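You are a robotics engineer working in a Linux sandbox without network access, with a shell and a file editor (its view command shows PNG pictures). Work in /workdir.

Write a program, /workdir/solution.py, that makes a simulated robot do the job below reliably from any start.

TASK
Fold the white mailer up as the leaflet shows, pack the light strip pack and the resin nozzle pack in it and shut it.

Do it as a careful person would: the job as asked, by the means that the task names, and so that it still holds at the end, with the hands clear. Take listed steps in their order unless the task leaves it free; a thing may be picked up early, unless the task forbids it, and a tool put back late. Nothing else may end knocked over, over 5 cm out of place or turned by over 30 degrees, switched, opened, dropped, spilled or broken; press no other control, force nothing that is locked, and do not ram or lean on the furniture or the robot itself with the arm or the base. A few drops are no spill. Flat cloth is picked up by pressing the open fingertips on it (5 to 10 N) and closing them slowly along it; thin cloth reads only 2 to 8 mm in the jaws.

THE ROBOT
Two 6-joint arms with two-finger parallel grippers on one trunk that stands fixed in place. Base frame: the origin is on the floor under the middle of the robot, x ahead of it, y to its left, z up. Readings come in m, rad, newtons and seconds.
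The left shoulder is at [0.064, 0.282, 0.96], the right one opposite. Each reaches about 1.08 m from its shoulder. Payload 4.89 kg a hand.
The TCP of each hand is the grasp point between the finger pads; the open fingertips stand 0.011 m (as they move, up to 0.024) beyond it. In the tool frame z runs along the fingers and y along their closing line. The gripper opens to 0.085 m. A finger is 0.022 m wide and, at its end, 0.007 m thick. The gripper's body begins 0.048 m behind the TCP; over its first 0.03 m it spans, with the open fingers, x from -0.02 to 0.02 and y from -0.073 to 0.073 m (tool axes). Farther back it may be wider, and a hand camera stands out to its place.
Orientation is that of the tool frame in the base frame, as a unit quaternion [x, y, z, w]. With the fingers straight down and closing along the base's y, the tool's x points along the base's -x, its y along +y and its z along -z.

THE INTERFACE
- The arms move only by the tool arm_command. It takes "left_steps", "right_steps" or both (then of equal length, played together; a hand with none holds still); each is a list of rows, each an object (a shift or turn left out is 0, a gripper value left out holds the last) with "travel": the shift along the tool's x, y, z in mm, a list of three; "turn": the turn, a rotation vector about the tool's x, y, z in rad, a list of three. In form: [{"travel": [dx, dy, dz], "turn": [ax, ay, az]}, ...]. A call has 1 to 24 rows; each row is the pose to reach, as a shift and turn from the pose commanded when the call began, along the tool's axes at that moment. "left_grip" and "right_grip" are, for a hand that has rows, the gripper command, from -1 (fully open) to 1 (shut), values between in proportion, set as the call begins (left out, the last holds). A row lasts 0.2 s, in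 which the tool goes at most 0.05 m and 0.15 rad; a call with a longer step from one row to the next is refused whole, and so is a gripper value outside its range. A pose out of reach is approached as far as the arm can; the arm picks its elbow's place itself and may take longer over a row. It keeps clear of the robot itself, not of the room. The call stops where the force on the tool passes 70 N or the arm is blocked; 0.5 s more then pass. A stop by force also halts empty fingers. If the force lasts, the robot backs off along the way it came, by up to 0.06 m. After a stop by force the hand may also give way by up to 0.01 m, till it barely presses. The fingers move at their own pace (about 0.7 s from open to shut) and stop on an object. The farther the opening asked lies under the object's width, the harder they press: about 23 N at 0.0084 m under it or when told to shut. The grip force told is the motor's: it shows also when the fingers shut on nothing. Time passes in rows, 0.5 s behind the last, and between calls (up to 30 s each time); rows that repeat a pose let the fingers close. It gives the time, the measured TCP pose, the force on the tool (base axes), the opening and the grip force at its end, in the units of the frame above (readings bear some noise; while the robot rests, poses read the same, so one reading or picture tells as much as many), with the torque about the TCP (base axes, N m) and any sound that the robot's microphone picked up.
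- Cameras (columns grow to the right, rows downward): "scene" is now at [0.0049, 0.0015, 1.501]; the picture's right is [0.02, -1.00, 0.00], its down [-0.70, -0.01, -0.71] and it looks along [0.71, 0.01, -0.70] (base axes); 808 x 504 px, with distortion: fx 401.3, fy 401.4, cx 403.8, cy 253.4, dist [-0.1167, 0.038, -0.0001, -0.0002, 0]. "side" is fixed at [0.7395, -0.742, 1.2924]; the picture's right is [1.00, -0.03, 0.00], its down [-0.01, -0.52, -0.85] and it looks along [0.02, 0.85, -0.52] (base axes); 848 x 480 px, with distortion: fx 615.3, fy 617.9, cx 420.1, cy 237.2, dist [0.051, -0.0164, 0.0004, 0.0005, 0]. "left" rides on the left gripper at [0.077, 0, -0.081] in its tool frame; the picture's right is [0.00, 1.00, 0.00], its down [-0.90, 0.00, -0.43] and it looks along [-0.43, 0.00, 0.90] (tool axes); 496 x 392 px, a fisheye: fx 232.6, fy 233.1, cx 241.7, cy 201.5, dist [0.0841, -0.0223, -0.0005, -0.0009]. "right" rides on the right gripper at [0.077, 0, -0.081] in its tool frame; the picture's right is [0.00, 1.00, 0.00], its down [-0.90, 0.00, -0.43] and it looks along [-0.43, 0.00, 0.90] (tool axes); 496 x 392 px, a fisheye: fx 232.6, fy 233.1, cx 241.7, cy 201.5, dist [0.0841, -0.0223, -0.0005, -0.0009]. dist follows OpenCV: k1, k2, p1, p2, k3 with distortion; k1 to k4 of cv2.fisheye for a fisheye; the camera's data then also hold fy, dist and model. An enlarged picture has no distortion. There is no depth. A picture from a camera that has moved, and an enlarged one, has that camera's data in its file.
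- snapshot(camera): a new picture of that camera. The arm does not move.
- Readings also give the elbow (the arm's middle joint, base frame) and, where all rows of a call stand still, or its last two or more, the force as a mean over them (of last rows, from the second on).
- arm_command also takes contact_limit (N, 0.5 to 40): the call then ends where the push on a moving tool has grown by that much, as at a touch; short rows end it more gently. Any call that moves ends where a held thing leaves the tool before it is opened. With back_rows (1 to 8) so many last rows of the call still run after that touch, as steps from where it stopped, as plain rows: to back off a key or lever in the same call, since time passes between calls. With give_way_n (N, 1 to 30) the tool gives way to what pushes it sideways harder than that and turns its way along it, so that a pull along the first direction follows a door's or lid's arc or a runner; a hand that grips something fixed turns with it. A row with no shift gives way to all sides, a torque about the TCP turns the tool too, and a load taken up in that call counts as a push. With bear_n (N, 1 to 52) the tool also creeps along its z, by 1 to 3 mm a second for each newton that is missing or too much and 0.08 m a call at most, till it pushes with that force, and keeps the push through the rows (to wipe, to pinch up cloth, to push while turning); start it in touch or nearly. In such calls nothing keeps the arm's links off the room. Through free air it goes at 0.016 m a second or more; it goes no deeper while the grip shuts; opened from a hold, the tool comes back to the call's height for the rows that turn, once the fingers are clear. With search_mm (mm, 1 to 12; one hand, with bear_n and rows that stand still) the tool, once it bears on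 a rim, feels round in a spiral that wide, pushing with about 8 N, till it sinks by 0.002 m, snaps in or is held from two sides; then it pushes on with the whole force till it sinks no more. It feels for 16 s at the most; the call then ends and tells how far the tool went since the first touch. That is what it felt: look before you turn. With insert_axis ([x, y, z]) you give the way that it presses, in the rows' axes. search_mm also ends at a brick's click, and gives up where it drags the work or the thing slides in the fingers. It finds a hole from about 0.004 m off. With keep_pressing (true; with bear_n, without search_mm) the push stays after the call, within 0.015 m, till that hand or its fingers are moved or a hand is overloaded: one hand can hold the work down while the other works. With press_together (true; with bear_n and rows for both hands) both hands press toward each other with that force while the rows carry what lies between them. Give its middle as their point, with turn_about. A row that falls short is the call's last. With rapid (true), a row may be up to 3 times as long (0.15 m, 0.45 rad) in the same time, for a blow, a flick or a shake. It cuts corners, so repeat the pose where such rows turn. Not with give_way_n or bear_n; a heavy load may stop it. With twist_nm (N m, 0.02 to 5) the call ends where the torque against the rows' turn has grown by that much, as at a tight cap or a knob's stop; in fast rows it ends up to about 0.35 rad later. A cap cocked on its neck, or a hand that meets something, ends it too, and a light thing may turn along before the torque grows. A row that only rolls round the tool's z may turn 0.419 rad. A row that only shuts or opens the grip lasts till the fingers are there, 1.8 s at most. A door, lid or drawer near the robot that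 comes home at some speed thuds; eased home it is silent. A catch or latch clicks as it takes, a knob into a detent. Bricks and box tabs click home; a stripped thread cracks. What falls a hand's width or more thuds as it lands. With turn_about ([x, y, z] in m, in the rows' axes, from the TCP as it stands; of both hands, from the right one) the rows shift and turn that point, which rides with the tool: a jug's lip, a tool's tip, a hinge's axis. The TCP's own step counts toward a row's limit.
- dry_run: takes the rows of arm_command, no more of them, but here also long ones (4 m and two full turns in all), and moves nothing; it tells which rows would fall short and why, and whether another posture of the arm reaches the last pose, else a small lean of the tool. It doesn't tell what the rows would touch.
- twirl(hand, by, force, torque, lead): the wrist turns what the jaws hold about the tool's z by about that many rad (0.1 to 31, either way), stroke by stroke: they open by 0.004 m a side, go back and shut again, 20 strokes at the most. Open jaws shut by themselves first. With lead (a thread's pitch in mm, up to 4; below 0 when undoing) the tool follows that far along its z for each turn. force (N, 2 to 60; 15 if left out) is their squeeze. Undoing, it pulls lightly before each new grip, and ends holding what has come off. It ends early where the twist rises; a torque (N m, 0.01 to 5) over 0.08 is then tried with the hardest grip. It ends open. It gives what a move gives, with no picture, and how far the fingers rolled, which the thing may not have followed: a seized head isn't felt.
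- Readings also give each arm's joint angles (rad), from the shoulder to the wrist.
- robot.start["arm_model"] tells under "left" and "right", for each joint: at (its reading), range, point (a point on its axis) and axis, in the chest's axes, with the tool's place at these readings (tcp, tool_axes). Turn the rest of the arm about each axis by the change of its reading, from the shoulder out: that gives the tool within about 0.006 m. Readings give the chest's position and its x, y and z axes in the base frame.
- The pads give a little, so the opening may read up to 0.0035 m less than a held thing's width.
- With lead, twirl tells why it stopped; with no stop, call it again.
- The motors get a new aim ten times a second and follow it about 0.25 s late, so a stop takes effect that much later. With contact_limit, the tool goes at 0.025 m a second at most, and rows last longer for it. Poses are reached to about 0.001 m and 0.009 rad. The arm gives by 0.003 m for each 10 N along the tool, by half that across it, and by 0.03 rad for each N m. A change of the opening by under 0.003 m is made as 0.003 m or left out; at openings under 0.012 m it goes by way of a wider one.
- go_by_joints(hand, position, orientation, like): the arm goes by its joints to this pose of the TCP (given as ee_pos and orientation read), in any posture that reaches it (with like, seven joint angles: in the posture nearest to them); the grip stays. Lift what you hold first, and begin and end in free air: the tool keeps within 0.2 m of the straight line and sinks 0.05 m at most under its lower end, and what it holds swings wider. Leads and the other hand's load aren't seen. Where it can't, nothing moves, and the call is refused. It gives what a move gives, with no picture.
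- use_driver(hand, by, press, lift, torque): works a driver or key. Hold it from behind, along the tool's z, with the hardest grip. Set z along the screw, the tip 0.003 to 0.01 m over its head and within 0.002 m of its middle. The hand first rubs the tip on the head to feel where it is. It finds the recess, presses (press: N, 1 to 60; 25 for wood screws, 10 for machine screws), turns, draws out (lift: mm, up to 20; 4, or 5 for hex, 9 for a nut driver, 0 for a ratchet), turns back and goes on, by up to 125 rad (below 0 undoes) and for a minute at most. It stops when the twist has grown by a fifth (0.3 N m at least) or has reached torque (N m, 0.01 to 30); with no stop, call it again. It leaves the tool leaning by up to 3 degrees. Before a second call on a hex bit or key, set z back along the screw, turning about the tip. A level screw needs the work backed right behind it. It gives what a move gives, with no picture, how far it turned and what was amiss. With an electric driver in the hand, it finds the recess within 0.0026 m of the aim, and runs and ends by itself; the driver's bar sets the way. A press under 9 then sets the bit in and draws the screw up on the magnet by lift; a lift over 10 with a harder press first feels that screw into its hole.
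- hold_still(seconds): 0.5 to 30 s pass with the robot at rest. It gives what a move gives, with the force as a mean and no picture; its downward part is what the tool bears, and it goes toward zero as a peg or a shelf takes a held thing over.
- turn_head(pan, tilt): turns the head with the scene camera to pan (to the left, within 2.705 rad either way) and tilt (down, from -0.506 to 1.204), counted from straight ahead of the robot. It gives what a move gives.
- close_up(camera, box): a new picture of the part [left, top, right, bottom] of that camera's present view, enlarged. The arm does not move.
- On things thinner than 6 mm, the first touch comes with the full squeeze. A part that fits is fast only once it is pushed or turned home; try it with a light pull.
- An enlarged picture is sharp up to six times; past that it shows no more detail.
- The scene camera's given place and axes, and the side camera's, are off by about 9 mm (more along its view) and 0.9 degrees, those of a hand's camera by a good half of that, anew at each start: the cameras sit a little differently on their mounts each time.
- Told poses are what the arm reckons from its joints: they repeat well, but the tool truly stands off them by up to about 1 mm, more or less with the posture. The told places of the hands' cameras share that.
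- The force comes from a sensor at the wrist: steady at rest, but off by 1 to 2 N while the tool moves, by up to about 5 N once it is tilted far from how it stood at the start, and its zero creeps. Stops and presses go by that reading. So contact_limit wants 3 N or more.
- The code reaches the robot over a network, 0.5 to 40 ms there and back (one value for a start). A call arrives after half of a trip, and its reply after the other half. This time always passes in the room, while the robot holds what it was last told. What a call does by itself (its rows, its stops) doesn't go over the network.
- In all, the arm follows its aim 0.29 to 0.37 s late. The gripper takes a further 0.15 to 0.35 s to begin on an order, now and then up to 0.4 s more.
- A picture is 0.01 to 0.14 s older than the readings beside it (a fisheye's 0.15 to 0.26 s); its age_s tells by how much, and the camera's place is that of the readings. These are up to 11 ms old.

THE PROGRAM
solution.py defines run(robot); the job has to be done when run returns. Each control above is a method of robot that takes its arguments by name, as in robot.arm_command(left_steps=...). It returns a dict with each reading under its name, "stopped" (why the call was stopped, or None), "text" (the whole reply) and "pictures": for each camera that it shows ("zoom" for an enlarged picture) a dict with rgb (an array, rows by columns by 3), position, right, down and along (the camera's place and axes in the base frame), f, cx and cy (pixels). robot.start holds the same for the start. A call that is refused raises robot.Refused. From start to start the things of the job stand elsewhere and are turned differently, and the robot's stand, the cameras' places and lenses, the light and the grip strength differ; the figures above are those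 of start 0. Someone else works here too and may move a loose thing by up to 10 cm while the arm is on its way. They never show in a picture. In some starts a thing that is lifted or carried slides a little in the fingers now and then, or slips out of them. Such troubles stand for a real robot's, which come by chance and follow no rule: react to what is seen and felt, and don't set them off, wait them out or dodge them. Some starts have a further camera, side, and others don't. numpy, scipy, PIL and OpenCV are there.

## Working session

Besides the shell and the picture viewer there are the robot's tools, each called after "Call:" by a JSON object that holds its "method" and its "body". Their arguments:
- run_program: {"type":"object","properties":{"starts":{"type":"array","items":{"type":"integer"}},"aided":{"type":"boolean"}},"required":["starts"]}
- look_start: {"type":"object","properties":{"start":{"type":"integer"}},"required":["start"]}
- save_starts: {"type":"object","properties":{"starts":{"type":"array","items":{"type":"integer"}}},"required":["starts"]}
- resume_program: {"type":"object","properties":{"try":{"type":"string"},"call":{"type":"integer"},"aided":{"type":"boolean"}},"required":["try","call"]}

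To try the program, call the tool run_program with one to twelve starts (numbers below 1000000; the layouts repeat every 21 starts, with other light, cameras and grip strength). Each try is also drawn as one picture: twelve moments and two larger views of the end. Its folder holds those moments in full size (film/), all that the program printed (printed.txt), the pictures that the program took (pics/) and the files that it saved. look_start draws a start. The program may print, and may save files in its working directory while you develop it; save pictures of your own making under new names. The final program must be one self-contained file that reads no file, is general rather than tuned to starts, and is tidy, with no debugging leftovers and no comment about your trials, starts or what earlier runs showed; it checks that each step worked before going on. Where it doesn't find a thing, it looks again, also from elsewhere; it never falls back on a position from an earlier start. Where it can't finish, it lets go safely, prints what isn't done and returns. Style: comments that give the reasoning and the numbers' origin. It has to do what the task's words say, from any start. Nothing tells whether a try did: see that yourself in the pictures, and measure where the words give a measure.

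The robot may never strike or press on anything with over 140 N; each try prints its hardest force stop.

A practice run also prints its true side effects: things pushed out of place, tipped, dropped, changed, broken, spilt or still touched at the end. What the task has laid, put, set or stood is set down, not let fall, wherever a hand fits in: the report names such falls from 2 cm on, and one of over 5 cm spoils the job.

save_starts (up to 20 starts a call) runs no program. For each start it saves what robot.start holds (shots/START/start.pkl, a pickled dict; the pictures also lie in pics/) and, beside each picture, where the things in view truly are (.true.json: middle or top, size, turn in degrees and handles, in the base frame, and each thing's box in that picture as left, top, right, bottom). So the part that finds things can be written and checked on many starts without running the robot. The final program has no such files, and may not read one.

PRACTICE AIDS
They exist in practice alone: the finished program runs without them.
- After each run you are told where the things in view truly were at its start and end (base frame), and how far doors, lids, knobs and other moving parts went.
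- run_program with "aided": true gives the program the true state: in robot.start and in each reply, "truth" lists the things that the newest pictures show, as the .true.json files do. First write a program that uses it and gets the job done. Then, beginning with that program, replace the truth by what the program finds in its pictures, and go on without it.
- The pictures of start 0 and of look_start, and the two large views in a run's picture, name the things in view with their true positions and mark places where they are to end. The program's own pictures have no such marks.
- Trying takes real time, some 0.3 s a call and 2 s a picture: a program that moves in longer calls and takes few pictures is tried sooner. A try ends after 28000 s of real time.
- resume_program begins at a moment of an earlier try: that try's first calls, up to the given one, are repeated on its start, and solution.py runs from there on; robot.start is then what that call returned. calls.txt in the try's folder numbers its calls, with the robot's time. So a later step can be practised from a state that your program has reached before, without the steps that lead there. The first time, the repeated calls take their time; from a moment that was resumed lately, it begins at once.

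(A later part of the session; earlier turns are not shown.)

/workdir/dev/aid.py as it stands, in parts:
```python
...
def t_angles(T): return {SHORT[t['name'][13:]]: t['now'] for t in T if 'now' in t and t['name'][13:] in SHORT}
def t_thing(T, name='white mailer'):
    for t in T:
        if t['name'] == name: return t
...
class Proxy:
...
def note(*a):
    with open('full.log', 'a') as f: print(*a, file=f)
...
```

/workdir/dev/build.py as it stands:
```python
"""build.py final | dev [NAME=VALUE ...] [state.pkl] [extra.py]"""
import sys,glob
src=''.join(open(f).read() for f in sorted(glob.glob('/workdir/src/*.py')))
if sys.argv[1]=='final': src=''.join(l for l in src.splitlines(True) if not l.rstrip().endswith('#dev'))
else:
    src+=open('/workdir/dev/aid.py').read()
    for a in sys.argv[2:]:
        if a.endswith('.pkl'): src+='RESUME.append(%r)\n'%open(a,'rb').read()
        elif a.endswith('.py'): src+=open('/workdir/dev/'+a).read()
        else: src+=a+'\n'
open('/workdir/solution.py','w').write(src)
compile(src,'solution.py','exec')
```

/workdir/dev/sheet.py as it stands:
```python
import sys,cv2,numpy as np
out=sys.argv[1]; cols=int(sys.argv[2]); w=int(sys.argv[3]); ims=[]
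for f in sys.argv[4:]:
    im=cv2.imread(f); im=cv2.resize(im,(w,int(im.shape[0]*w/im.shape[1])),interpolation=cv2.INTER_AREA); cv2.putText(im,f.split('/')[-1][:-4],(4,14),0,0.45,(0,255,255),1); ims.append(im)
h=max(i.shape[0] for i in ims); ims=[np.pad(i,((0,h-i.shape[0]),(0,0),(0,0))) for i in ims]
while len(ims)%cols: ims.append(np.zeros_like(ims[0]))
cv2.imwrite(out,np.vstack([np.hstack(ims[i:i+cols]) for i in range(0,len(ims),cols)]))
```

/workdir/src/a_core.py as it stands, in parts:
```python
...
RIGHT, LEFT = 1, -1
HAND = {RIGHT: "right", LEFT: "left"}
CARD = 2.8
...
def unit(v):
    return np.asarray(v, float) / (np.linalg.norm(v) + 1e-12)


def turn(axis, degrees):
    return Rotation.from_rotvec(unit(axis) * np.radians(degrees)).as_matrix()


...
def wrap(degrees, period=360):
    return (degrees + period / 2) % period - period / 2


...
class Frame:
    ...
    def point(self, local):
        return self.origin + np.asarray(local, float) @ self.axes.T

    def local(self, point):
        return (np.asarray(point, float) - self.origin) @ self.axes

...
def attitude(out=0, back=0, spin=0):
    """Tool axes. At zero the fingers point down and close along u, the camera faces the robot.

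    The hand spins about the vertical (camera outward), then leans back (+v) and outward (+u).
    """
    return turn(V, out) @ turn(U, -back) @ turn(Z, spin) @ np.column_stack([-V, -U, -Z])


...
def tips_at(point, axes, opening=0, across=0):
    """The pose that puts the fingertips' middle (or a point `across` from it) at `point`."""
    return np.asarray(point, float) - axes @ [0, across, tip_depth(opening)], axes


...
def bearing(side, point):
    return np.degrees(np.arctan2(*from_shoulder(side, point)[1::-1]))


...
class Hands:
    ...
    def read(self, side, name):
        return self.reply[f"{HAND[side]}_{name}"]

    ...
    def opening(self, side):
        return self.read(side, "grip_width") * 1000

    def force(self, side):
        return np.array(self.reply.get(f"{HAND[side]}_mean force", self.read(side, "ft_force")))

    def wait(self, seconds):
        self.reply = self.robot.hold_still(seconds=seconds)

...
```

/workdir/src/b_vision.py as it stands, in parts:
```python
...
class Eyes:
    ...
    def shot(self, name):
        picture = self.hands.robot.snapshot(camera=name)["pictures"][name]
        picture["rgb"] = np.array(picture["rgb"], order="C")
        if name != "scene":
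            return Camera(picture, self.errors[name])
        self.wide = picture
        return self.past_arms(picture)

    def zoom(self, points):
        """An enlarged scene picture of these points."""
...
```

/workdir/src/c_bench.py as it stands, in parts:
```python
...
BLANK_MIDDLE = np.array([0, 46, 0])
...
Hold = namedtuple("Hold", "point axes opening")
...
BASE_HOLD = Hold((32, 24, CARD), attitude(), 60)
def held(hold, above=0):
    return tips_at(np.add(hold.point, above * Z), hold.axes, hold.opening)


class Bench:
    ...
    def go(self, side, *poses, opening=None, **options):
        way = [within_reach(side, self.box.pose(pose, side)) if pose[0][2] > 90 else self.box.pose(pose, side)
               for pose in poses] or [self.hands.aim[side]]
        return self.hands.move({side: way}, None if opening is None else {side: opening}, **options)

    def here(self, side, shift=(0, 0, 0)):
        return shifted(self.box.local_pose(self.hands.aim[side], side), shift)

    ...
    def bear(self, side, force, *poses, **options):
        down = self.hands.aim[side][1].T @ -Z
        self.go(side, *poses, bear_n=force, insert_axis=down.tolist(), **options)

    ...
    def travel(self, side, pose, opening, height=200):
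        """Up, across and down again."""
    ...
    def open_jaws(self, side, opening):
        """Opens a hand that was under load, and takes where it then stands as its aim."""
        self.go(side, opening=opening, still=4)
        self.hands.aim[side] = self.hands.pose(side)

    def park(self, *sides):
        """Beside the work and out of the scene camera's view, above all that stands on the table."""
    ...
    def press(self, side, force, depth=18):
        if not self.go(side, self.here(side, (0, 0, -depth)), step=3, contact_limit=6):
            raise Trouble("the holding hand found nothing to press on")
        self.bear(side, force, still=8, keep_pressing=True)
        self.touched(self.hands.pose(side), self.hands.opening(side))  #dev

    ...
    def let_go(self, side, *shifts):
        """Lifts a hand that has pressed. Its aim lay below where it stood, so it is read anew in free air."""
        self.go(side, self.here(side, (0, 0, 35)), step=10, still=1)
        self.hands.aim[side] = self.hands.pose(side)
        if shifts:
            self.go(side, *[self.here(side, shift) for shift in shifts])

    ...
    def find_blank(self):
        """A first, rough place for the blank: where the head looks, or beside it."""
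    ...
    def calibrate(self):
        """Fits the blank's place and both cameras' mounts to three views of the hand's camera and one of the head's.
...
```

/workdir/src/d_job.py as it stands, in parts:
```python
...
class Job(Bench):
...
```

```bash
cd /workdir/runs/080_start9/pics && python3 /workdir/dev/sheet.py /tmp/s.png 3 560 004_zoom.png 009_right.png 014_right.png 018_right.png 073_zoom.png 079_zoom.png; ls | grep png | sed -n 31,50p | tr '\n' ' '
```

```text
084_zoom.png 085_scene.png 086_zoom.png 087_zoom.png 096_zoom.png 097_zoom.png 098_zoom.png 100_zoom.png 105_zoom.png 106_zoom.png 115_zoom.png 116_zoom.png 117_zoom.png 119_zoom.png 124_zoom.png 137_zoom.png 138_scene.png 139_zoom.png 140_zoom.png 141_zoom.png 
```

View /tmp/s.png

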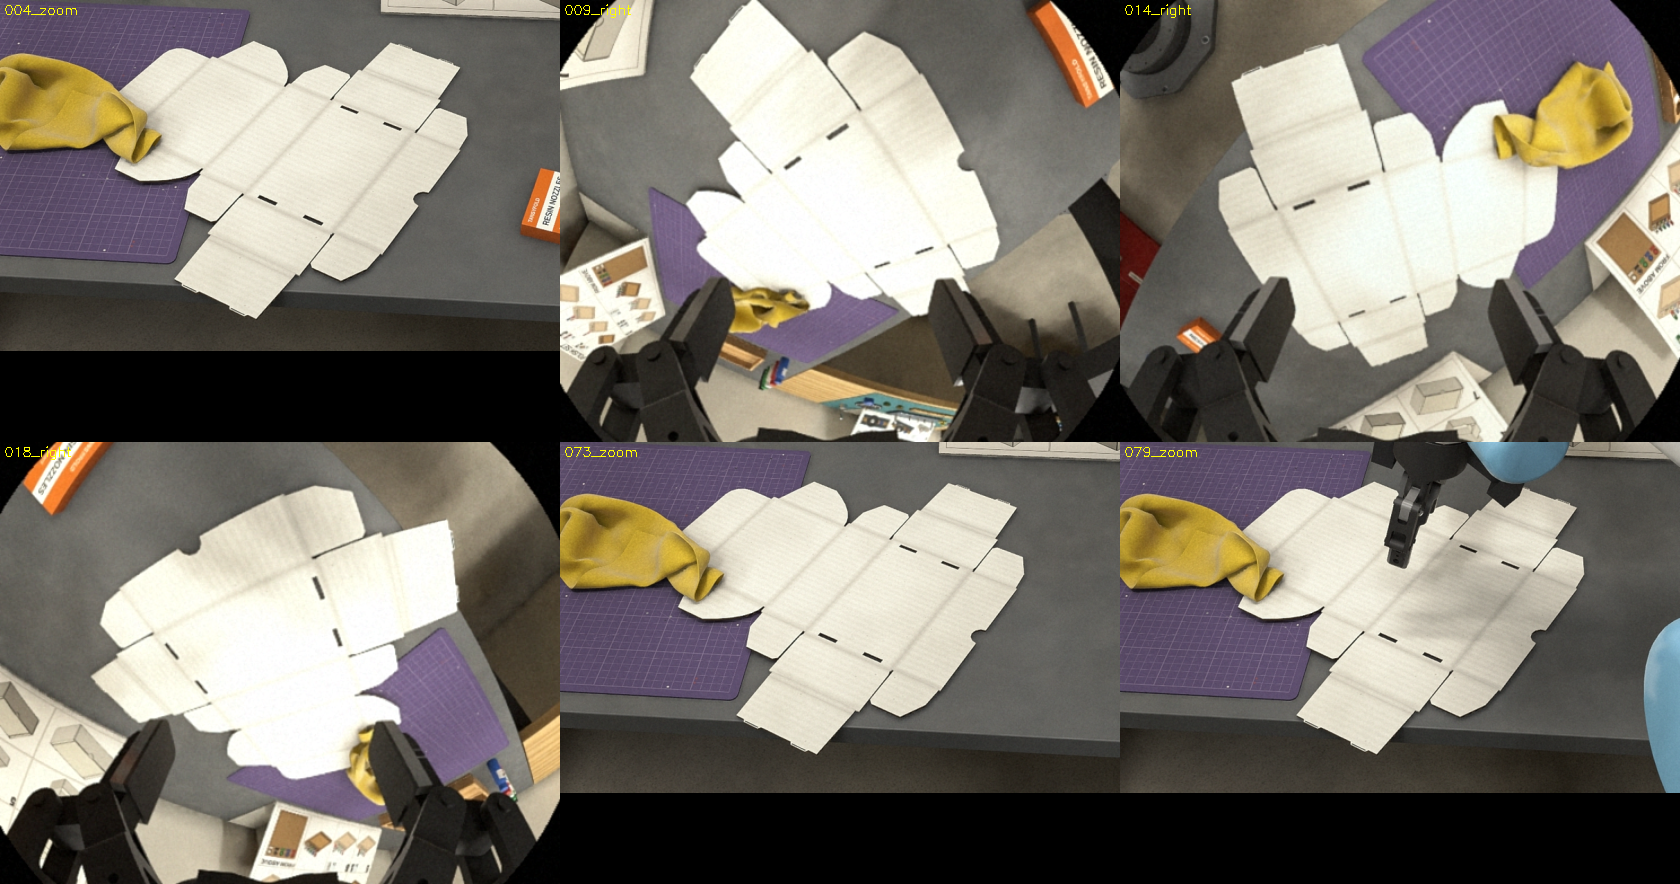

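```bash
cd /workdir/runs/080_start9/pics && python3 /workdir/dev/sheet.py /tmp/s.png 3 520 084_zoom.png 097_zoom.png 106_zoom.png 116_zoom.png 137_zoom.png $(ls *zoom.png | tail -2 | head -1); sed -n '/t=9[0-9]\.\|t=10[0-2]\./p' ../calls.log | cut -c1-200
```

```text
#63 t=93.7 [1] n=24 {1: 85} {} e=[[1.4, -0.1, 0.1]] F=[[-0.0, -0.0, -0.0], [0.0, 0.0, 0.0]] | 
#64 t=94.8 [1] n=2 {1: 85} {} e=[[1.5, -0.3, 0.5]] F=[[-0.0, -0.0, -1.0], [0.0, 0.0, 0.0]] | 
#66 t=98.2 [1] n=13 {} {'contact_limit': 12} e=[[-0.4, 0.1, -0.4]] F=[[-0.0, -0.0, -0.0], [1.0, 0.0, 0.0]] | 
#67 t=100.0 [1] n=8 {} {'contact_limit': 6} e=[[-0.3, 0.1, 0.0]] F=[[-1.0, -0.0, 1.0], [1.0, 0.0, 0.0]] | stopped in row 7 (right hand): the force on the tool changed by as much as was asked; the comm
#68 t=102.5 [1] n=9 {} {'bear_n': 14, 'keep_pressing': True} e=[[-0.2, 0.1, 0.0]] F=[[-3.0, -1.0, 12.0], [1.0, 0.0, 0.0]] | 
```

View /tmp/s.png

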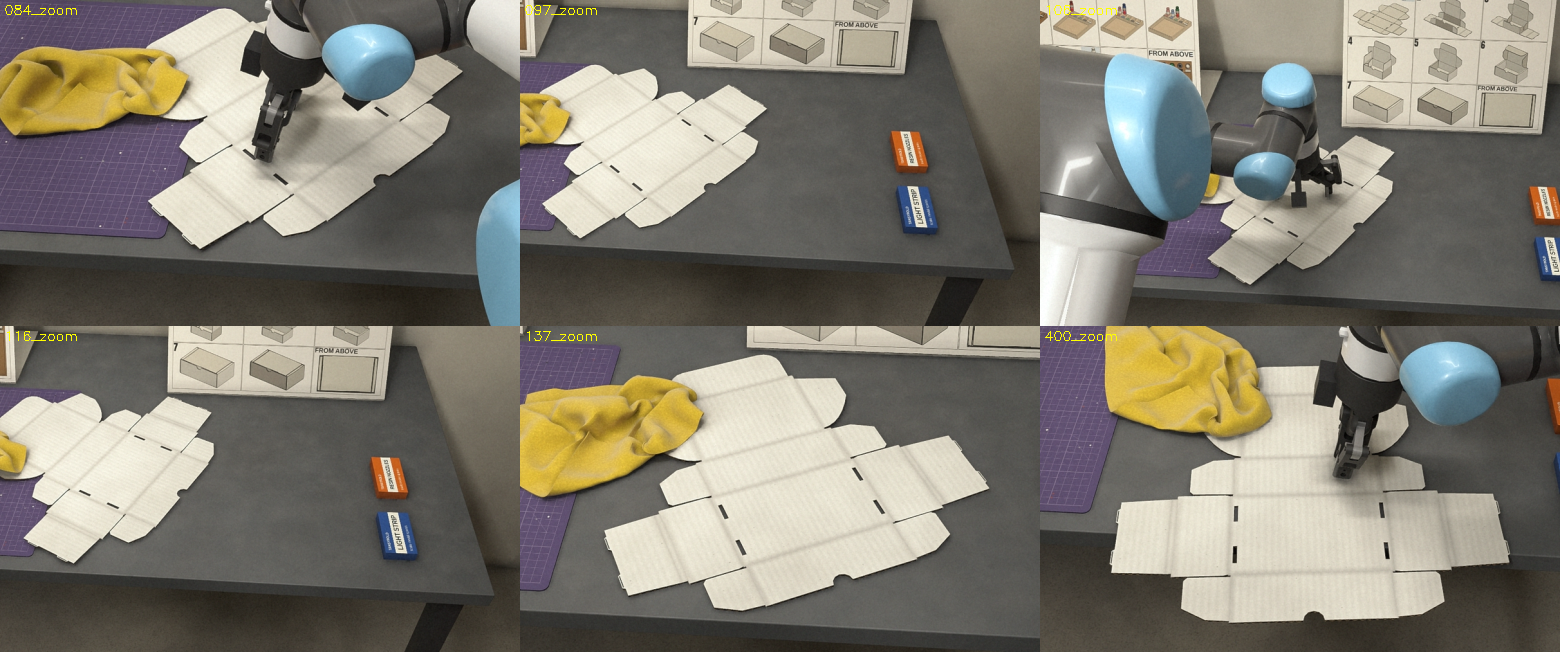

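```bash
cd /workdir/runs && ls -d 04[5-9]* ; ls 047_start9/pics | grep png | tr '\n' ' '; tail -30 047_start9/full.log 2>/dev/null | cut -c1-160; tail -22 047_start9/calls.log | cut -c1-170
```

```text
045_start7
046_start8
046_start9
047_start8
047_start9
048_start12
048_start17
049_start17
000_left.png 000_right.png 000_scene.png 000_side.png 002_scene.png 003_zoom.png 004_zoom.png 008_right.png 012_right.png 016_right.png 018_zoom.png 019_scene.png 020_zoom.png 021_zoom.png 022_zoom.png 025_right.png 030_zoom.png 039_zoom.png 040_zoom.png 041_zoom.png 045_right.png 050_zoom.png 059_zoom.png 060_zoom.png 061_zoom.png 062_zoom.png 069_zoom.png 086_zoom.png 087_zoom.png 088_zoom.png 089_zoom.png 096_zoom.png 110_zoom.png 111_zoom.png 112_zoom.png 115_zoom.png 130_zoom.png 131_scene.png 132_zoom.png 133_zoom.png 134_zoom.png 135_zoom.png 141_zoom.png 156_zoom.png 157_zoom.png 158_zoom.png 161_zoom.png 172_zoom.png 173_zoom.png 174_zoom.png 177_zoom.png 187_zoom.png 188_zoom.png 189_zoom.png 191_zoom.png 202_zoom.png 203_zoom.png 204_zoom.png 207_zoom.png 217_zoom.png 218_zoom.png 219_zoom.png 221_zoom.png 231_zoom.png 232_zoom.png 233_zoom.png 235_zoom.png 245_zoom.png 249_zoom.png 250_zoom.png 251_zoom.png 253_zoom.png 263_zoom.png 264_zoom.png 265_zoom.png 267_zoom.png 277_zoom.png 278_zoom.png 279_zoom.png 281_zoom.png 291_zoom.png 292_zoom.png 293_zoom.png 295_zoom.png 304_zoom.png 305_zoom.png 306_zoom.png 308_zoom.png 318_zoom.png 319_zoom.png 320_zoom.png 322_zoom.png 332_zoom.png 333_zoom.png 334_zoom.png 336_zoom.png 345_zoom.png 346_zoom.png 347_zoom.png 349_zoom.png 358_zoom.png 359_zoom.png 360_zoom.png 363_zoom.png 372_zoom.png 373_zoom.png 374_zoom.png 376_zoom.png 386_zoom.png 387_zoom.png 388_zoom.png 390_zoom.png 399_zoom.png 400_zoom.png 401_zoom.png 404_zoom.png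 413_zoom.png   look #252 0.93 moved [ 4 13] -0.5 | box [-3 -2  5] -1 t1  | 
  look #256 0.85 moved [0 0] 0.1 | box [-3 -2  5] -1 t1  | 
  felt 732.2 w86
  look #264 0.92 moved [-1  1] 3.9 | box [-3 -1  5] -1 t1  | 
  look #268 0.86 moved [0 0] 0.2 | box [-3 -1  5] -2 t1  | 
  felt 732.5 w86
  look #277 0.94 moved [ 0 -8] -9.3 | box [-3 -2  5] -1 t1  | 
  look #281 0.88 moved [0 0] -0.0 | box [-3 -2  5] -1 t1  | 
  felt 732.4 w86
  look #290 0.91 moved [17 14] 1.0 | box [-3 -2  5] -1 t1  | 
  look #294 0.85 moved [-1  0] 0.2 | box [-3 -2  5] -1 t1  | 
  felt 732.5 w86
  look #302 0.92 moved [4 4] 2.9 | box [-3 -1  5] -1 t1  | 
  look #306 0.86 moved [0 0] 0.2 | box [-3 -2  5] -1 t1  | 
  felt 732.4 w86
  look #315 0.93 moved [4 7] 5.4 | box [-3 -2  5] -1 t0  | 
  look #319 0.87 moved [0 0] 0.2 | box [-3 -2  5] -2 t0  | 
  felt 732.5 w86
  look #328 0.95 moved [-3  1] -3.6 | box [-3 -2  5] -1 t1  | 
  look #332 0.85 moved [0 0] 0.1 | box [-3 -2  5] -1 t1  | 
  felt 732.4 w86
  look #341 0.93 moved [6 8] 6.7 | box [-3 -2  5] -1 t0  | 
  look #345 0.86 moved [0 0] 0.2 | box [-3 -2  5] -1 t0  | 
  felt 732.5 w86
  look #354 0.92 moved [-1  2] 7.7 | box [-4 -2  5] -1 t0  | 
  look #358 0.87 moved [0 0] 0.2 | box [-3 -2  5] -1 t0  | 
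  felt 732.5 w86
TROUBLE the mailer does not follow the hand ['lay_out:1040', 'to_edge:1020', 'bring_to:887']
  trouble: #367 t=608 [543 -77 253] F [-1  0  0] w85 box [-3 -4  5] 1 t1 
END #367 real 2225
#337 t=559.4 [1] n=4 {} {} e=[[0.0, 0.0, 0.0]] F=[[-0.0, 0.0, -0.0], [-1.0, 0.0, -0.0]] | stopped in row 4 (right hand): the held thing left the tool; the commanded pose 
#338 t=560.4 [1] n=2 {} {} e=[[0.7, 0.3, -0.1]] F=[[-1.0, 1.0, -0.0], [-1.0, 1.0, 0.0]] | 
#339 t=561.5 [1] n=2 {} {} e=[[-0.9, -0.1, 0.1]] F=[[-0.0, 0.0, -0.0], [-1.0, 0.0, 1.0]] | 
#340 t=565.2 [1] n=15 {} {} e=[[-1.1, 0.1, 0.7]] F=[[0.0, 1.0, 0.0], [-1.0, 0.0, 1.0]] | 
#344 t=569.5 [1] n=17 {1: 85} {} e=[[-1.1, 0.1, -0.1]] F=[[-1.0, 0.0, -0.0], [-1.0, 0.0, 1.0]] | 
#346 t=571.1 [1] n=4 {} {} e=[[-0.5, -0.8, 0.4]] F=[[-0.0, 0.0, -0.0], [-1.0, 0.0, 1.0]] | 
#347 t=572.5 [1] n=7 {} {'contact_limit': 6} e=[[-0.5, -0.8, 0.0]] F=[[-0.0, 1.0, 1.0], [-1.0, 0.0, 2.0]] | stopped in row 5 (right hand): the force on the tool changed b
#348 t=575.0 [1] n=9 {} {'bear_n': 14, 'keep_pressing': True} e=[[-0.4, -0.6, 0.0]] F=[[-3.0, -1.0, 13.0], [-1.0, 0.0, 1.0]] | 
#349 t=579.6 [1] n=20 {} {'bear_n': 14} e=[[1.7, 0.8, 0.0]] F=[[5.0, 1.0, 14.0], [-1.0, 0.0, 1.0]] | 
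#350 t=580.7 [1] n=4 {} {} e=[[0.0, 0.0, 0.0]] F=[[-1.0, 0.0, -0.0], [-1.0, 0.0, 1.0]] | stopped in row 4 (right hand): the held thing left the tool; the commanded pose i
#351 t=581.8 [1] n=2 {} {} e=[[-0.2, 0.1, -0.4]] F=[[-0.0, 0.0, -0.0], [-1.0, 0.0, 1.0]] | 
#352 t=582.8 [1] n=2 {} {} e=[[-0.1, -0.1, 0.2]] F=[[0.0, 1.0, -0.0], [0.0, 0.0, 1.0]] | 
#353 t=586.5 [1] n=15 {} {} e=[[-1.8, 0.1, -0.2]] F=[[1.0, 1.0, 0.0], [-0.0, 1.0, 1.0]] | 
#357 t=590.8 [1] n=17 {1: 85} {} e=[[-0.6, 0.0, 0.4]] F=[[-0.0, 1.0, 0.0], [0.0, 0.0, 0.0]] | 
#359 t=592.4 [1] n=4 {} {} e=[[-0.0, -0.4, 0.6]] F=[[-1.0, 1.0, 0.0], [0.0, 0.0, 1.0]] | 
#360 t=593.9 [1] n=7 {} {'contact_limit': 6} e=[[0.4, 0.2, 0.0]] F=[[-0.0, 0.0, 2.0], [0.0, 0.0, 0.0]] | stopped in row 5 (right hand): the force on the tool changed by a
#361 t=596.3 [1] n=9 {} {'bear_n': 14, 'keep_pressing': True} e=[[0.4, 0.2, 0.0]] F=[[-3.0, -1.0, 12.0], [-0.0, 0.0, 1.0]] | 
#362 t=601.0 [1] n=20 {} {'bear_n': 14} e=[[1.2, 2.9, 0.0]] F=[[1.0, 5.0, 14.0], [-0.0, 0.0, 0.0]] | 
#363 t=602.1 [1] n=4 {} {} e=[[0.0, 0.0, 0.0]] F=[[-0.0, 0.0, -1.0], [-0.0, 0.0, 0.0]] | stopped in row 4 (right hand): the held thing left the tool; the commanded pose i
#364 t=603.1 [1] n=2 {} {} e=[[-0.3, -0.2, -0.1]] F=[[-0.0, 1.0, -0.0], [0.0, 0.0, 0.0]] | 
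#365 t=604.2 [1] n=2 {} {} e=[[0.3, 0.4, -0.4]] F=[[-1.0, 1.0, -1.0], [-0.0, 0.0, 1.0]] | 
#366 t=607.9 [1] n=15 {} {} e=[[-0.3, 0.1, 0.4]] F=[[0.0, 1.0, -0.0], [0.0, 0.0, 0.0]] | 
```

```bash
cd /workdir/runs/047_start9/pics && python3 /workdir/dev/sheet.py /tmp/s.png 3 500 062_zoom.png 069_zoom.png 086_zoom.png 096_zoom.png 110_zoom.png 130_zoom.png; sed -n '/^#\(6[0-9]\|7[0-9]\|8[0-6]\) /p' ../calls.log | cut -c1-140 | grep "bear"
```

```text
#60 t=86.7 [1] n=9 {} {'bear_n': 14, 'keep_pressing': True} e=[[-2.4, 1.6, 0.0]] F=[[-3.0, 0.0, 12.0], [-0.0, 3.0, 20.0]] | 
#61 t=91.0 [1] n=18 {} {'bear_n': 14} e=[[-1.3, 2.9, 0.0]] F=[[-1.0, 5.0, 13.0], [-0.0, 3.0, 20.0]] | 
#76 t=113.5 [-1] n=9 {} {'bear_n': 20, 'keep_pressing': True} e=[[0.1, -0.3, 0.0]] F=[[-0.0, 1.0, -0.0], [-3.0, -0.0, 18.0]] | 
#81 t=123.3 [1] n=9 {} {'bear_n': 14, 'keep_pressing': True} e=[[-2.4, 1.7, 0.0]] F=[[-3.0, -2.0, 13.0], [-3.0, -1.0, 19.0]] | 
#82 t=125.3 [1] n=7 {} {'bear_n': 14} e=[[-1.8, 5.6, 0.0]] F=[[0.0, 8.0, 13.0], [-2.0, -1.0, 19.0]] | 
```

View /tmp/s.png

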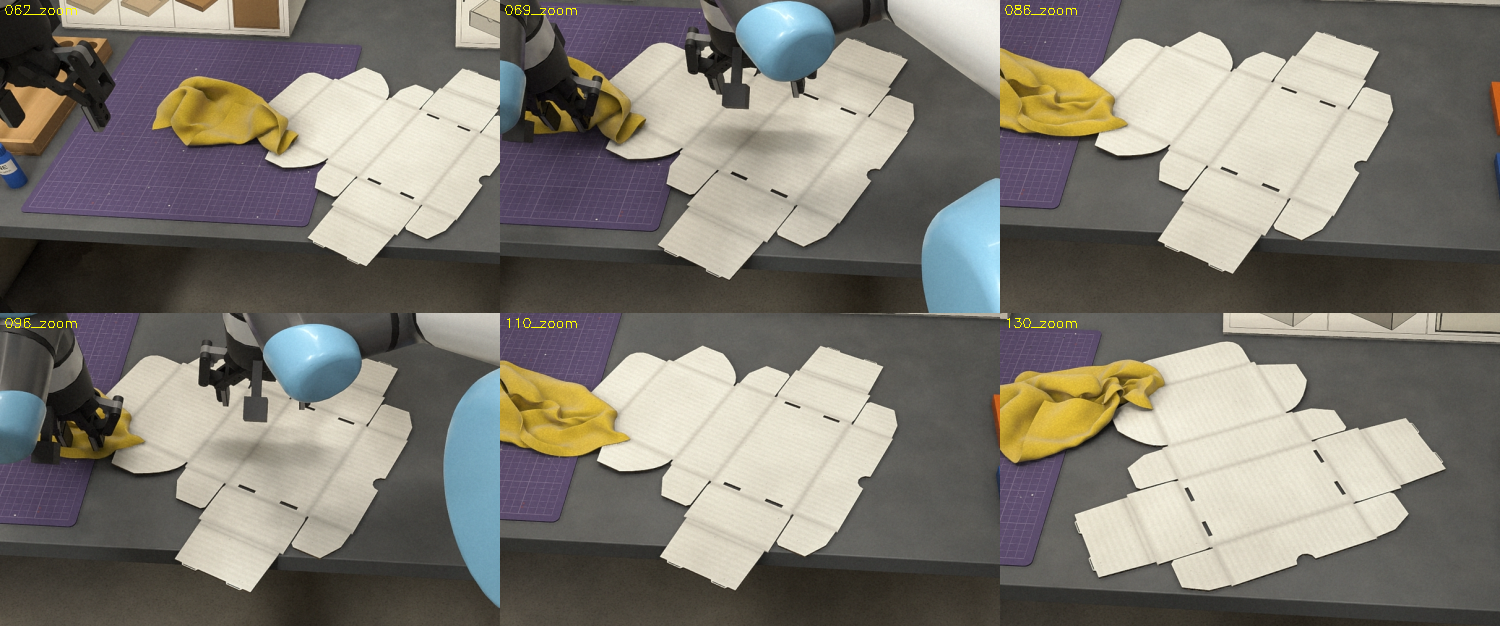

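```bash
cd /workdir && cat > dev/xd.py <<'EOF'
def run(robot):
    p = Proxy(robot); job = Job(p); H = job.hands; job.park(*HAND)
    job.find_blank(); job.calibrate()
    def show(tag):
        job.eyes.zoom(job.box.point([(-200, 120, 0), (100, 120, 0), (-200, 480, 0), (100, 480, 60)]))
        d = t_thing(p.T, 'duster'); m = t_thing(p.T)
        note(tag, '#%d' % p.n, 'F', [(job.box.axes.T @ H.force(s)).round(1) for s in (LEFT, RIGHT)], 'w%.1f' % H.opening(LEFT), d and job.box.local(np.array(d['centre']) * 1000).round(), m and (job.box.local(np.array(m['centre']) * 1000).round(), m['yaw']))
    show('start')
    side = LEFT
    A = turn(Z, 25) @ attitude(back=-15)
    G = lambda v, z, w=0: tips_at((80, v, z), A, w)
    job.travel(side, G(280, 90, 70), 70)
    job.eyes.shot('left')
    job.travel(RIGHT, held(BASE_HOLD, 25), 60)
    job.press(RIGHT, 30, depth=35); show('held')
    job.go(side, G(280, 20, 70), step=10)
    job.go(side, G(280, -3, 70), step=3, contact_limit=6); show('touch')
    for w in (55, 40, 25, 12, 0):
        job.bear(side, 6, opening=w, still=4)
    show('pinched')
    for v in range(280, 441, 20):
        job.go(side, G(v, 15), step=5, still=2); show('v%d' % v)
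    job.eyes.shot('left')
    job.go(side, G(330, 15), step=10); job.open_jaws(side, 50); job.let_go(side, (0, 0, 80)); job.let_go(RIGHT, (0, 0, 80)); job.park(*HAND); show('end')
    H.wait(10); show('end2')
EOF
python3 dev/build.py dev xd.py
```

```text
(no output)
```

Call:
{"method": "run_program", "body": {"starts": [9], "aided": true}}

```text
start 9: the program crashed; ended at 39 s after 22 calls; force stops 0; side effects: none; picture: runs/081_start9/film.png
truly, at the start (base frame, m): white mailer middle [0.765, 0.146, 0.733], turned -25.0 degrees; light strip pack middle [0.693, -0.212, 0.738], turned -21.0 degrees; white mailer inside top [0.767, 0.149, 0.735], turned -25.0 degrees; resin nozzle pack middle [0.712, -0.092, 0.738], turned -15.0 degrees; white mailer left wall top middle [0.629, 0.21, 0.733], turned to -0.2 degrees (shut 90.0, open 0.0); white mailer left inner wall middle [0.599, 0.223, 0.733], turned to -0.1 degrees (shut 90.0, open 0.0); white mailer left outer wall middle [0.658, 0.196, 0.733], turned to -1.1 degrees (shut 90.0, open 0.0); white mailer left back ear middle [0.702, 0.266, 0.735], turned to 0.0 degrees (shut 90.0, open 0.0); white mailer left front ear middle [0.632, 0.118, 0.733], turned to -0.0 degrees (shut 90.0, open 0.0); white mailer left lid wing middle [0.746, 0.338, 0.738], turned to 0.1 degrees (shut 90.0, open 0.0); white mailer back wall middle [0.801, 0.222, 0.734], turned to 1.1 degrees (shut 90.0, open 0.0); white mailer front wall middle [0.73, 0.071, 0.732], turned to 0.3 degrees (shut 90.0, open 0.0); white mailer lid middle [0.835, 0.296, 0.738], turned to 0.8 degrees (shut 90.0, open 0.0); white mailer tuck flap middle [0.868, 0.366, 0.741], turned to 0.1 degrees (shut 90.0, open 0.0);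 white mailer right back ear middle [0.898, 0.174, 0.734], turned to -0.0 degrees (shut 90.0, open 0.0); white mailer right outer wall middle [0.872, 0.096, 0.732], turned to 0.6 degrees (shut 90.0, open 0.0)
truly, at the end (base frame, m): white mailer middle [0.765, 0.146, 0.733], turned -25.0 degrees; light strip pack middle [0.693, -0.212, 0.738], turned -21.0 degrees; white mailer inside top [0.767, 0.149, 0.735], turned -25.0 degrees; resin nozzle pack middle [0.712, -0.092, 0.738], turned -15.0 degrees; duster middle [0.822, 0.461, 0.75], its own corners [[0.791, 0.572, 0.733], [0.885, 0.507, 0.733], [0.776, 0.365, 0.733], [0.843, 0.452, 0.753]], 26% lying open; white mailer back wall middle [0.801, 0.222, 0.734], turned to 1.1 degrees (shut 90.0, open 0.0); white mailer front wall middle [0.73, 0.071, 0.732], turned to 0.3 degrees (shut 90.0, open 0.0); white mailer tuck flap middle [0.868, 0.366, 0.741], turned to 0.1 degrees (shut 90.0, open 0.0); white mailer right outer wall middle [0.872, 0.096, 0.732], turned to 0.6 degrees (shut 90.0, open 0.0); white mailer right back ear middle [0.898, 0.174, 0.734], turned to -0.0 degrees (shut 90.0, open 0.0); white mailer left lid wing middle [0.746, 0.338, 0.738], turned to 0.1 degrees (shut 90.0, open 0.0); white mailer right front ear middle [0.829, 0.025, 0.732], turned to 0.8 degrees (shut 90.0, open 0.0); white mailer right wall top middle [0.902, 0.082, 0.733], turned to -0.0 degrees (shut 90.0, open 0.0); white mailer left outer wall middle [0.658, 0.196, 0.733], turned to -1.1 degrees (shut 90.0, open 0.0); white mailer lid middle [0.835, 0.296, 0.738], turned to 0.8 degrees (shut 90.0, open 0.0); white mailer left back ear middle [0.702, 0.266, 0.735], turned to 0.0 degrees (shut 90.0, open 0.0)
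truly, parts that move: white mailer left wall top turns from 90 (shut) to 0 (open) degrees: -0.2 at the start, -0.2 to -0.2 on the way, -0.2 at the end; white mailer left inner wall turns from 90 (shut) to 0 (open) degrees: -0.1 at the start, -0.1 to -0.1 on the way, -0.1 at the end; white mailer left outer wall turns from 90 (shut) to 0 (open) degrees: -1.1 at the start, -1.1 to -1.1 on the way, -1.1 at the end; white mailer left back ear turns from 90 (shut) to 0 (open) degrees: 0 at the start, 0 to 0 on the way, 0 at the end; white mailer left front ear turns from 90 (shut) to 0 (open) degrees: -0 at the start, -0 to -0 on the way, -0 at the end; white mailer left lid wing turns from 90 (shut) to 0 (open) degrees: 0.1 at the start, 0.1 to 0.1 on the way, 0.1 at the end; white mailer back wall turns from 90 (shut) to 0 (open) degrees: 1.1 at the start, 1.1 to 1.1 on the way, 1.1 at the end; white mailer front wall turns from 90 (shut) to 0 (open) degrees: 0.3 at the start, 0.3 to 0.3 on the way, 0.3 at the end
Traceback (most recent call last):
  File "solution.py", line 2060, in run
    job.travel(RIGHT, held(BASE_HOLD, 25), 60)
    ~~~~~~~~~~^^^^^^^^^^^^^^^^^^^^^^^^^^^^^^^^
  File "solution.py", line 860, in travel
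    self.go(side, *self.across(side, start, end), pose, opening=opening, still=1)
    ~~~~~~~^^^^^^^^^^^^^^^^^^^^^^^^^^^^^^^^^^^^^^^^^^^^^^^^^^^^^^^^^^^^^^^^^^^^^^
  File "solution.py", line 822, in go
    return self.hands.move({side: way}, None if opening is None else {side: opening}, **options)
           ~~~~~~~~~~~~~~~^^^^^^^^^^^^^^^^^^^^^^^^^^^^^^^^^^^^^^^^^^^^^^^^^^^^^^^^^^^^^^^^^^^^^^
  File "solution.py", line 277, in move
    raise Trouble(f"a hand was stopped ({why})")
<run_path>.Trouble: a hand was stopped (out of reach)
```

```bash
cd /workdir && python3 - <<'EOF'
p='dev/xd.py'; s=open(p).read()
s=s.replace("job.travel(RIGHT, held(BASE_HOLD, 25), 60)","job.travel(RIGHT, held(Hold(BLANK_MIDDLE + CARD * Z, turn(Z, wrap(bearing(RIGHT, job.box.origin) - 90 - job.box.yaw)) @ attitude(back=-15), 85), 25), 85)")
open(p,'w').write(s)
EOF
python3 dev/build.py dev xd.py
```

```text
(no output)
```

Call:
{"method": "run_program", "body": {"starts": [9], "aided": true}}

```text
start 9: the program crashed; ended at 84 s after 51 calls; force stops 1, the hardest at 70 N; side effects: pk cloth was pushed out of place; mailer is still touched; pk cloth is still touched; picture: runs/082_start9/film.png
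truly, at the start (base frame, m): white mailer middle [0.765, 0.146, 0.733], turned -25.0 degrees; light strip pack middle [0.693, -0.212, 0.738], turned -21.0 degrees; white mailer inside top [0.767, 0.149, 0.735], turned -25.0 degrees; resin nozzle pack middle [0.712, -0.092, 0.738], turned -15.0 degrees; white mailer left wall top middle [0.629, 0.21, 0.733], turned to -0.2 degrees (shut 90.0, open 0.0); white mailer left inner wall middle [0.599, 0.223, 0.733], turned to -0.1 degrees (shut 90.0, open 0.0); white mailer left outer wall middle [0.658, 0.196, 0.733], turned to -1.1 degrees (shut 90.0, open 0.0); white mailer left back ear middle [0.702, 0.266, 0.735], turned to 0.0 degrees (shut 90.0, open 0.0); white mailer left front ear middle [0.632, 0.118, 0.733], turned to -0.0 degrees (shut 90.0, open 0.0); white mailer left lid wing middle [0.746, 0.338, 0.738], turned to 0.1 degrees (shut 90.0, open 0.0); white mailer back wall middle [0.801, 0.222, 0.734], turned to 1.1 degrees (shut 90.0, open 0.0); white mailer front wall middle [0.73, 0.071, 0.732], turned to 0.3 degrees (shut 90.0, open 0.0); white mailer lid middle [0.835, 0.296, 0.738], turned to 0.8 degrees (shut 90.0, open 0.0); white mailer tuck flap middle [0.868, 0.366, 0.741], turned to 0.1 degrees (shut 90.0, open 0.0); white mailer right back ear middle [0.898, 0.174, 0.734], turned to -0.0 degrees (shut 90.0, open 0.0); white mailer right outer wall middle [0.872, 0.096, 0.732], turned to 0.6 degrees (shut 90.0, open 0.0)
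truly, at the end (base frame, m): white mailer middle [0.791, 0.172, 0.732], turned -25.0 degrees; light strip pack middle [0.693, -0.212, 0.738], turned -21.0 degrees; white mailer inside top [0.793, 0.176, 0.733], turned -25.0 degrees; resin nozzle pack middle [0.712, -0.092, 0.738], turned -15.0 degrees; duster middle [0.866, 0.529, 0.746], its own corners [[0.838, 0.643, 0.737], [0.883, 0.521, 0.733], [0.789, 0.389, 0.733], [0.901, 0.565, 0.767]], 21% lying open; white mailer back wall middle [0.826, 0.248, 0.733], turned to 3.5 degrees (shut 90.0, open 0.0); white mailer front wall middle [0.756, 0.097, 0.732], turned to 0.4 degrees (shut 90.0, open 0.0); white mailer left outer wall middle [0.684, 0.222, 0.732], turned to 1.5 degrees (shut 90.0, open 0.0); white mailer left back ear middle [0.727, 0.293, 0.734], turned to 1.6 degrees (shut 90.0, open 0.0); white mailer right outer wall middle [0.898, 0.123, 0.732], turned to 0.3 degrees (shut 90.0, open 0.0); white mailer left front ear middle [0.658, 0.144, 0.732], turned to 0.6 degrees (shut 90.0, open 0.0); white mailer left wall top middle [0.654, 0.236, 0.733], turned to 0.6 degrees (shut 90.0, open 0.0); white mailer right back ear middle [0.924, 0.201, 0.733], turned to 0.2 degrees (shut 90.0, open 0.0); white mailer lid middle [0.861, 0.322, 0.738], turned to -1.0 degrees (shut 90.0, open 0.0); white mailer right front ear middle [0.855, 0.052, 0.732], turned to 0.7 degrees (shut 90.0, open 0.0); white mailer right wall top middle [0.928, 0.109, 0.732], turned to -0.1 degrees (shut 90.0, open 0.0)
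truly, parts that move: white mailer left wall top turns from 90 (shut) to 0 (open) degrees: -0.2 at the start, -0.2 to 0.6 on the way, 0.6 at the end; white mailer left inner wall turns from 90 (shut) to 0 (open) degrees: -0.1 at the start, -0.1 to -0.1 on the way, -0.1 at the end; white mailer left outer wall turns from 90 (shut) to 0 (open) degrees: -1.1 at the start, -1.1 to 1.5 on the way, 1.5 at the end; white mailer left back ear turns from 90 (shut) to 0 (open) degrees: 0 at the start, 0 to 1.6 on the way, 1.6 at the end; white mailer left front ear turns from 90 (shut) to 0 (open) degrees: -0 at the start, -0 to 0.6 on the way, 0.6 at the end; white mailer left lid wing turns from 90 (shut) to 0 (open) degrees: 0.1 at the start, 0.1 to 2.2 on the way, 2.2 at the end; white mailer back wall turns from 90 (shut) to 0 (open) degrees: 1.1 at the start, 1.1 to 4.1 on the way, 3.5 at the end; white mailer front wall turns from 90 (shut) to 0 (open) degrees: 0.3 at the start, 0.3 to 0.5 on the way, 0.4 at the end
Traceback (most recent call last):
  File "solution.py", line 2068, in run
    job.go(side, G(v, 15), step=5, still=2); show('v%d' % v)
    ~~~~~~^^^^^^^^^^^^^^^^^^^^^^^^^^^^^^^^^
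  File "solution.py", line 822, in go
    return self.hands.move({side: way}, None if opening is None else {side: opening}, **options)
           ~~~~~~~~~~~~~~~^^^^^^^^^^^^^^^^^^^^^^^^^^^^^^^^^^^^^^^^^^^^^^^^^^^^^^^^^^^^^^^^^^^^^^
  File "solution.py", line 277, in move
    raise Trouble(f"a hand was stopped ({why})")
<run_path>.Trouble: a hand was stopped (stopped in row 4 (right hand): the force on the tool passed its limit at 70 N (the readings are from after the stop); the commanded pose is now the measured one)
```

```bash
cd /workdir/runs/082_start9 && cat full.log | cut -c1-200; cd pics; python3 /workdir/dev/sheet.py /tmp/s.png 4 420 $(ls *zoom.png | tail -11) $(ls *left.png | tail -1)
```

```text
  look #17 0.93 moved [0 0] 0.0 | box [ 8 11  3] 0 t1  | 
  calibrated [766.2 145.9 732.2 335.3] [0.5, -0.22, -0.69, 0.73, 3.06, 11.21, -1.07, 0.43, -1.5, -2.64, -23.2, 4.59] ['0.86', '0.87', '0.91', '0.92']  box [-1  0  1] -0 t1 
start #18 F [array([0.5, 0. , 0.9]), array([-0.2,  0.8, -0.2])] w85.3 [-81. 310.  18.] (array([-1., -0.,  1.]), -25.0)
  felt 732.0 w86
held #25 F [array([ 0.6,  1.2, -0.1]), array([-4.4, -7.4, 23.8])] w70.5 [-69. 308.  16.] (array([ 7., -3., -1.]), -34.0)
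touch #28 F [array([0.5, 1.5, 2.7]), array([-4.8, -8. , 29. ])] w70.5 [-68. 309.  14.] (array([ 7., -3., -1.]), -34.0)
pinched #34 F [array([0.9, 1.7, 6. ]), array([-4.3, -6.7, 28.3])] w3.1 [-70. 309.  15.] (array([ 8., -3., -1.]), -34.0)
v280 #36 F [array([ 0.6,  1. , -0.1]), array([-4.5, -6.9, 28.6])] w3.1 [-69. 308.  16.] (array([ 8., -3., -1.]), -34.0)
v300 #38 F [array([0.9, 0.4, 0.2]), array([-4.4, -6.6, 28.6])] w3.1 [-70. 315.  16.] (array([ 8., -3., -1.]), -34.0)
v320 #40 F [array([0.7, 0.2, 0.5]), array([-4.4, -6.5, 28.6])] w3.1 [-69. 323.  16.] (array([ 8., -3., -1.]), -34.0)
v340 #42 F [array([0.8, 0.2, 0.3]), array([-4.3, -6.5, 28.5])] w3.1 [-67. 335.  15.] (array([ 8., -3., -1.]), -34.0)
v360 #44 F [array([ 0.6, -0.3, -0. ]), array([-4.3, -6.3, 28.5])] w3.1 [-65. 345.  14.] (array([ 8., -3., -1.]), -34.0)
v380 #46 F [array([ 1.1, -2.6,  0.6]), array([-4.2, -5.9, 28.4])] w3.1 [-63. 358.  14.] (array([ 8., -3., -1.]), -34.0)
v400 #48 F [array([ 3.7, -9.7,  1. ]), array([-3.3, -2.3, 28.8])] w3.1 [-63. 366.  14.] (array([ 8., -2., -1.]), -34.0)
v420 #50 F [array([  3.5, -12.2,   1.4]), array([-2.1,  4.4, 28.3])] w3.1 [-67. 380.  13.] (array([12., 11., -1.]), -28.0)
```

View /tmp/s.png

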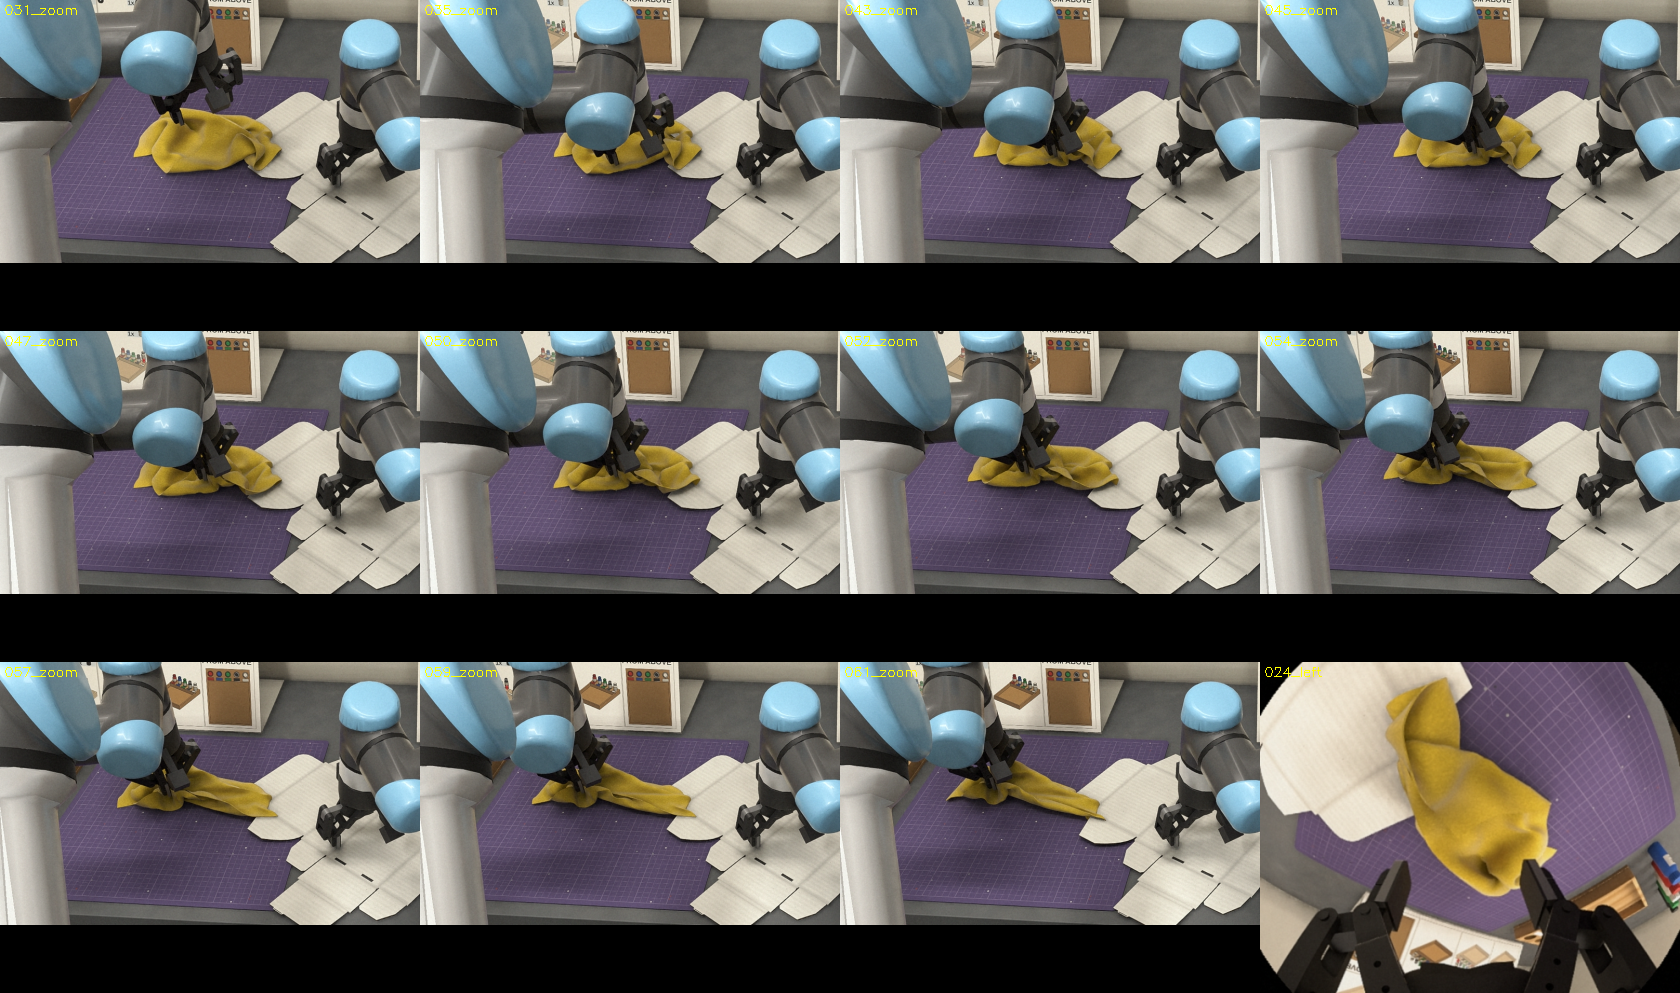

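```bash
cd /workdir && cat > dev/xd.py <<'EOF'
def run(robot):
    p = Proxy(robot); job = Job(p); H = job.hands; job.park(*HAND)
    job.find_blank(); job.calibrate()
    def show(tag):
        job.eyes.zoom(job.box.point([(-200, 120, 0), (100, 120, 0), (-200, 400, 0), (100, 400, 200)]))
        d = t_thing(p.T, 'duster'); m = t_thing(p.T)
        c = d and job.box.local(np.array(d['own_corners'][2]) * 1000).round()
        note(tag, '#%d' % p.n, job.here(LEFT)[0].round(), 'F', [(job.box.axes.T @ H.force(s)).round(1).tolist() for s in (LEFT, RIGHT)], 'w%.1f' % H.opening(LEFT), d and job.box.local(np.array(d['centre']) * 1000).round(), c, m and (job.box.local(np.array(m['centre']) * 1000).round().tolist(), m['yaw']), t_angles(p.T).get('left wing'))
    show('start')
    side = LEFT
    A = turn(Z, 45) @ attitude(back=-15)
    G = lambda v, z, w=0, u=80: tips_at((u, v, z), A, w)
    job.travel(side, G(290, 90, 70), 70)
    job.go(side, G(290, 20, 70), step=10)
    job.go(side, G(290, -3, 70), step=3, contact_limit=6); show('touch')
    for w in (55, 40, 25, 12, 0):
        job.bear(side, 6, opening=w, still=4)
    job.go(side, G(300, 40), G(330, 90), step=10); show('lifted')
    place = job.box.point((-80, 150, 0))
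    hold = Hold((-80, 150, CARD), turn(Z, wrap(bearing(RIGHT, place) - 90 - job.box.yaw)) @ attitude(back=-38), 50)
    job.travel(RIGHT, held(hold, 25), 50, height=100)
    job.press(RIGHT, 30, depth=35); show('held')
    for name, d in (('up', (0.1, 0.3, 1)), ('out', (1, 0.5, 0.5)), ('in', (-0.6, 0.8, 0.3)), ('v', (0.1, 1, 0.1))):
        d = unit(d); at = lambda r: tips_at(np.array([90, 200, 3]) + r * d, A)
        job.go(side, at(140), step=15)
        r = 140
        hit = job.go(side, at(290), step=5, contact_limit=22); show(name)
        if not hit: break
        job.go(side, at(140), step=15)
    job.go(side, G(330, 60), G(330, 15), step=10); job.open_jaws(side, 50); job.let_go(side, (0, 0, 80)); job.let_go(RIGHT, (0, 0, 80)); job.park(*HAND); show('end')
    H.wait(10); show('end2')
EOF
python3 dev/build.py dev xd.py
```

```text
(no output)
```

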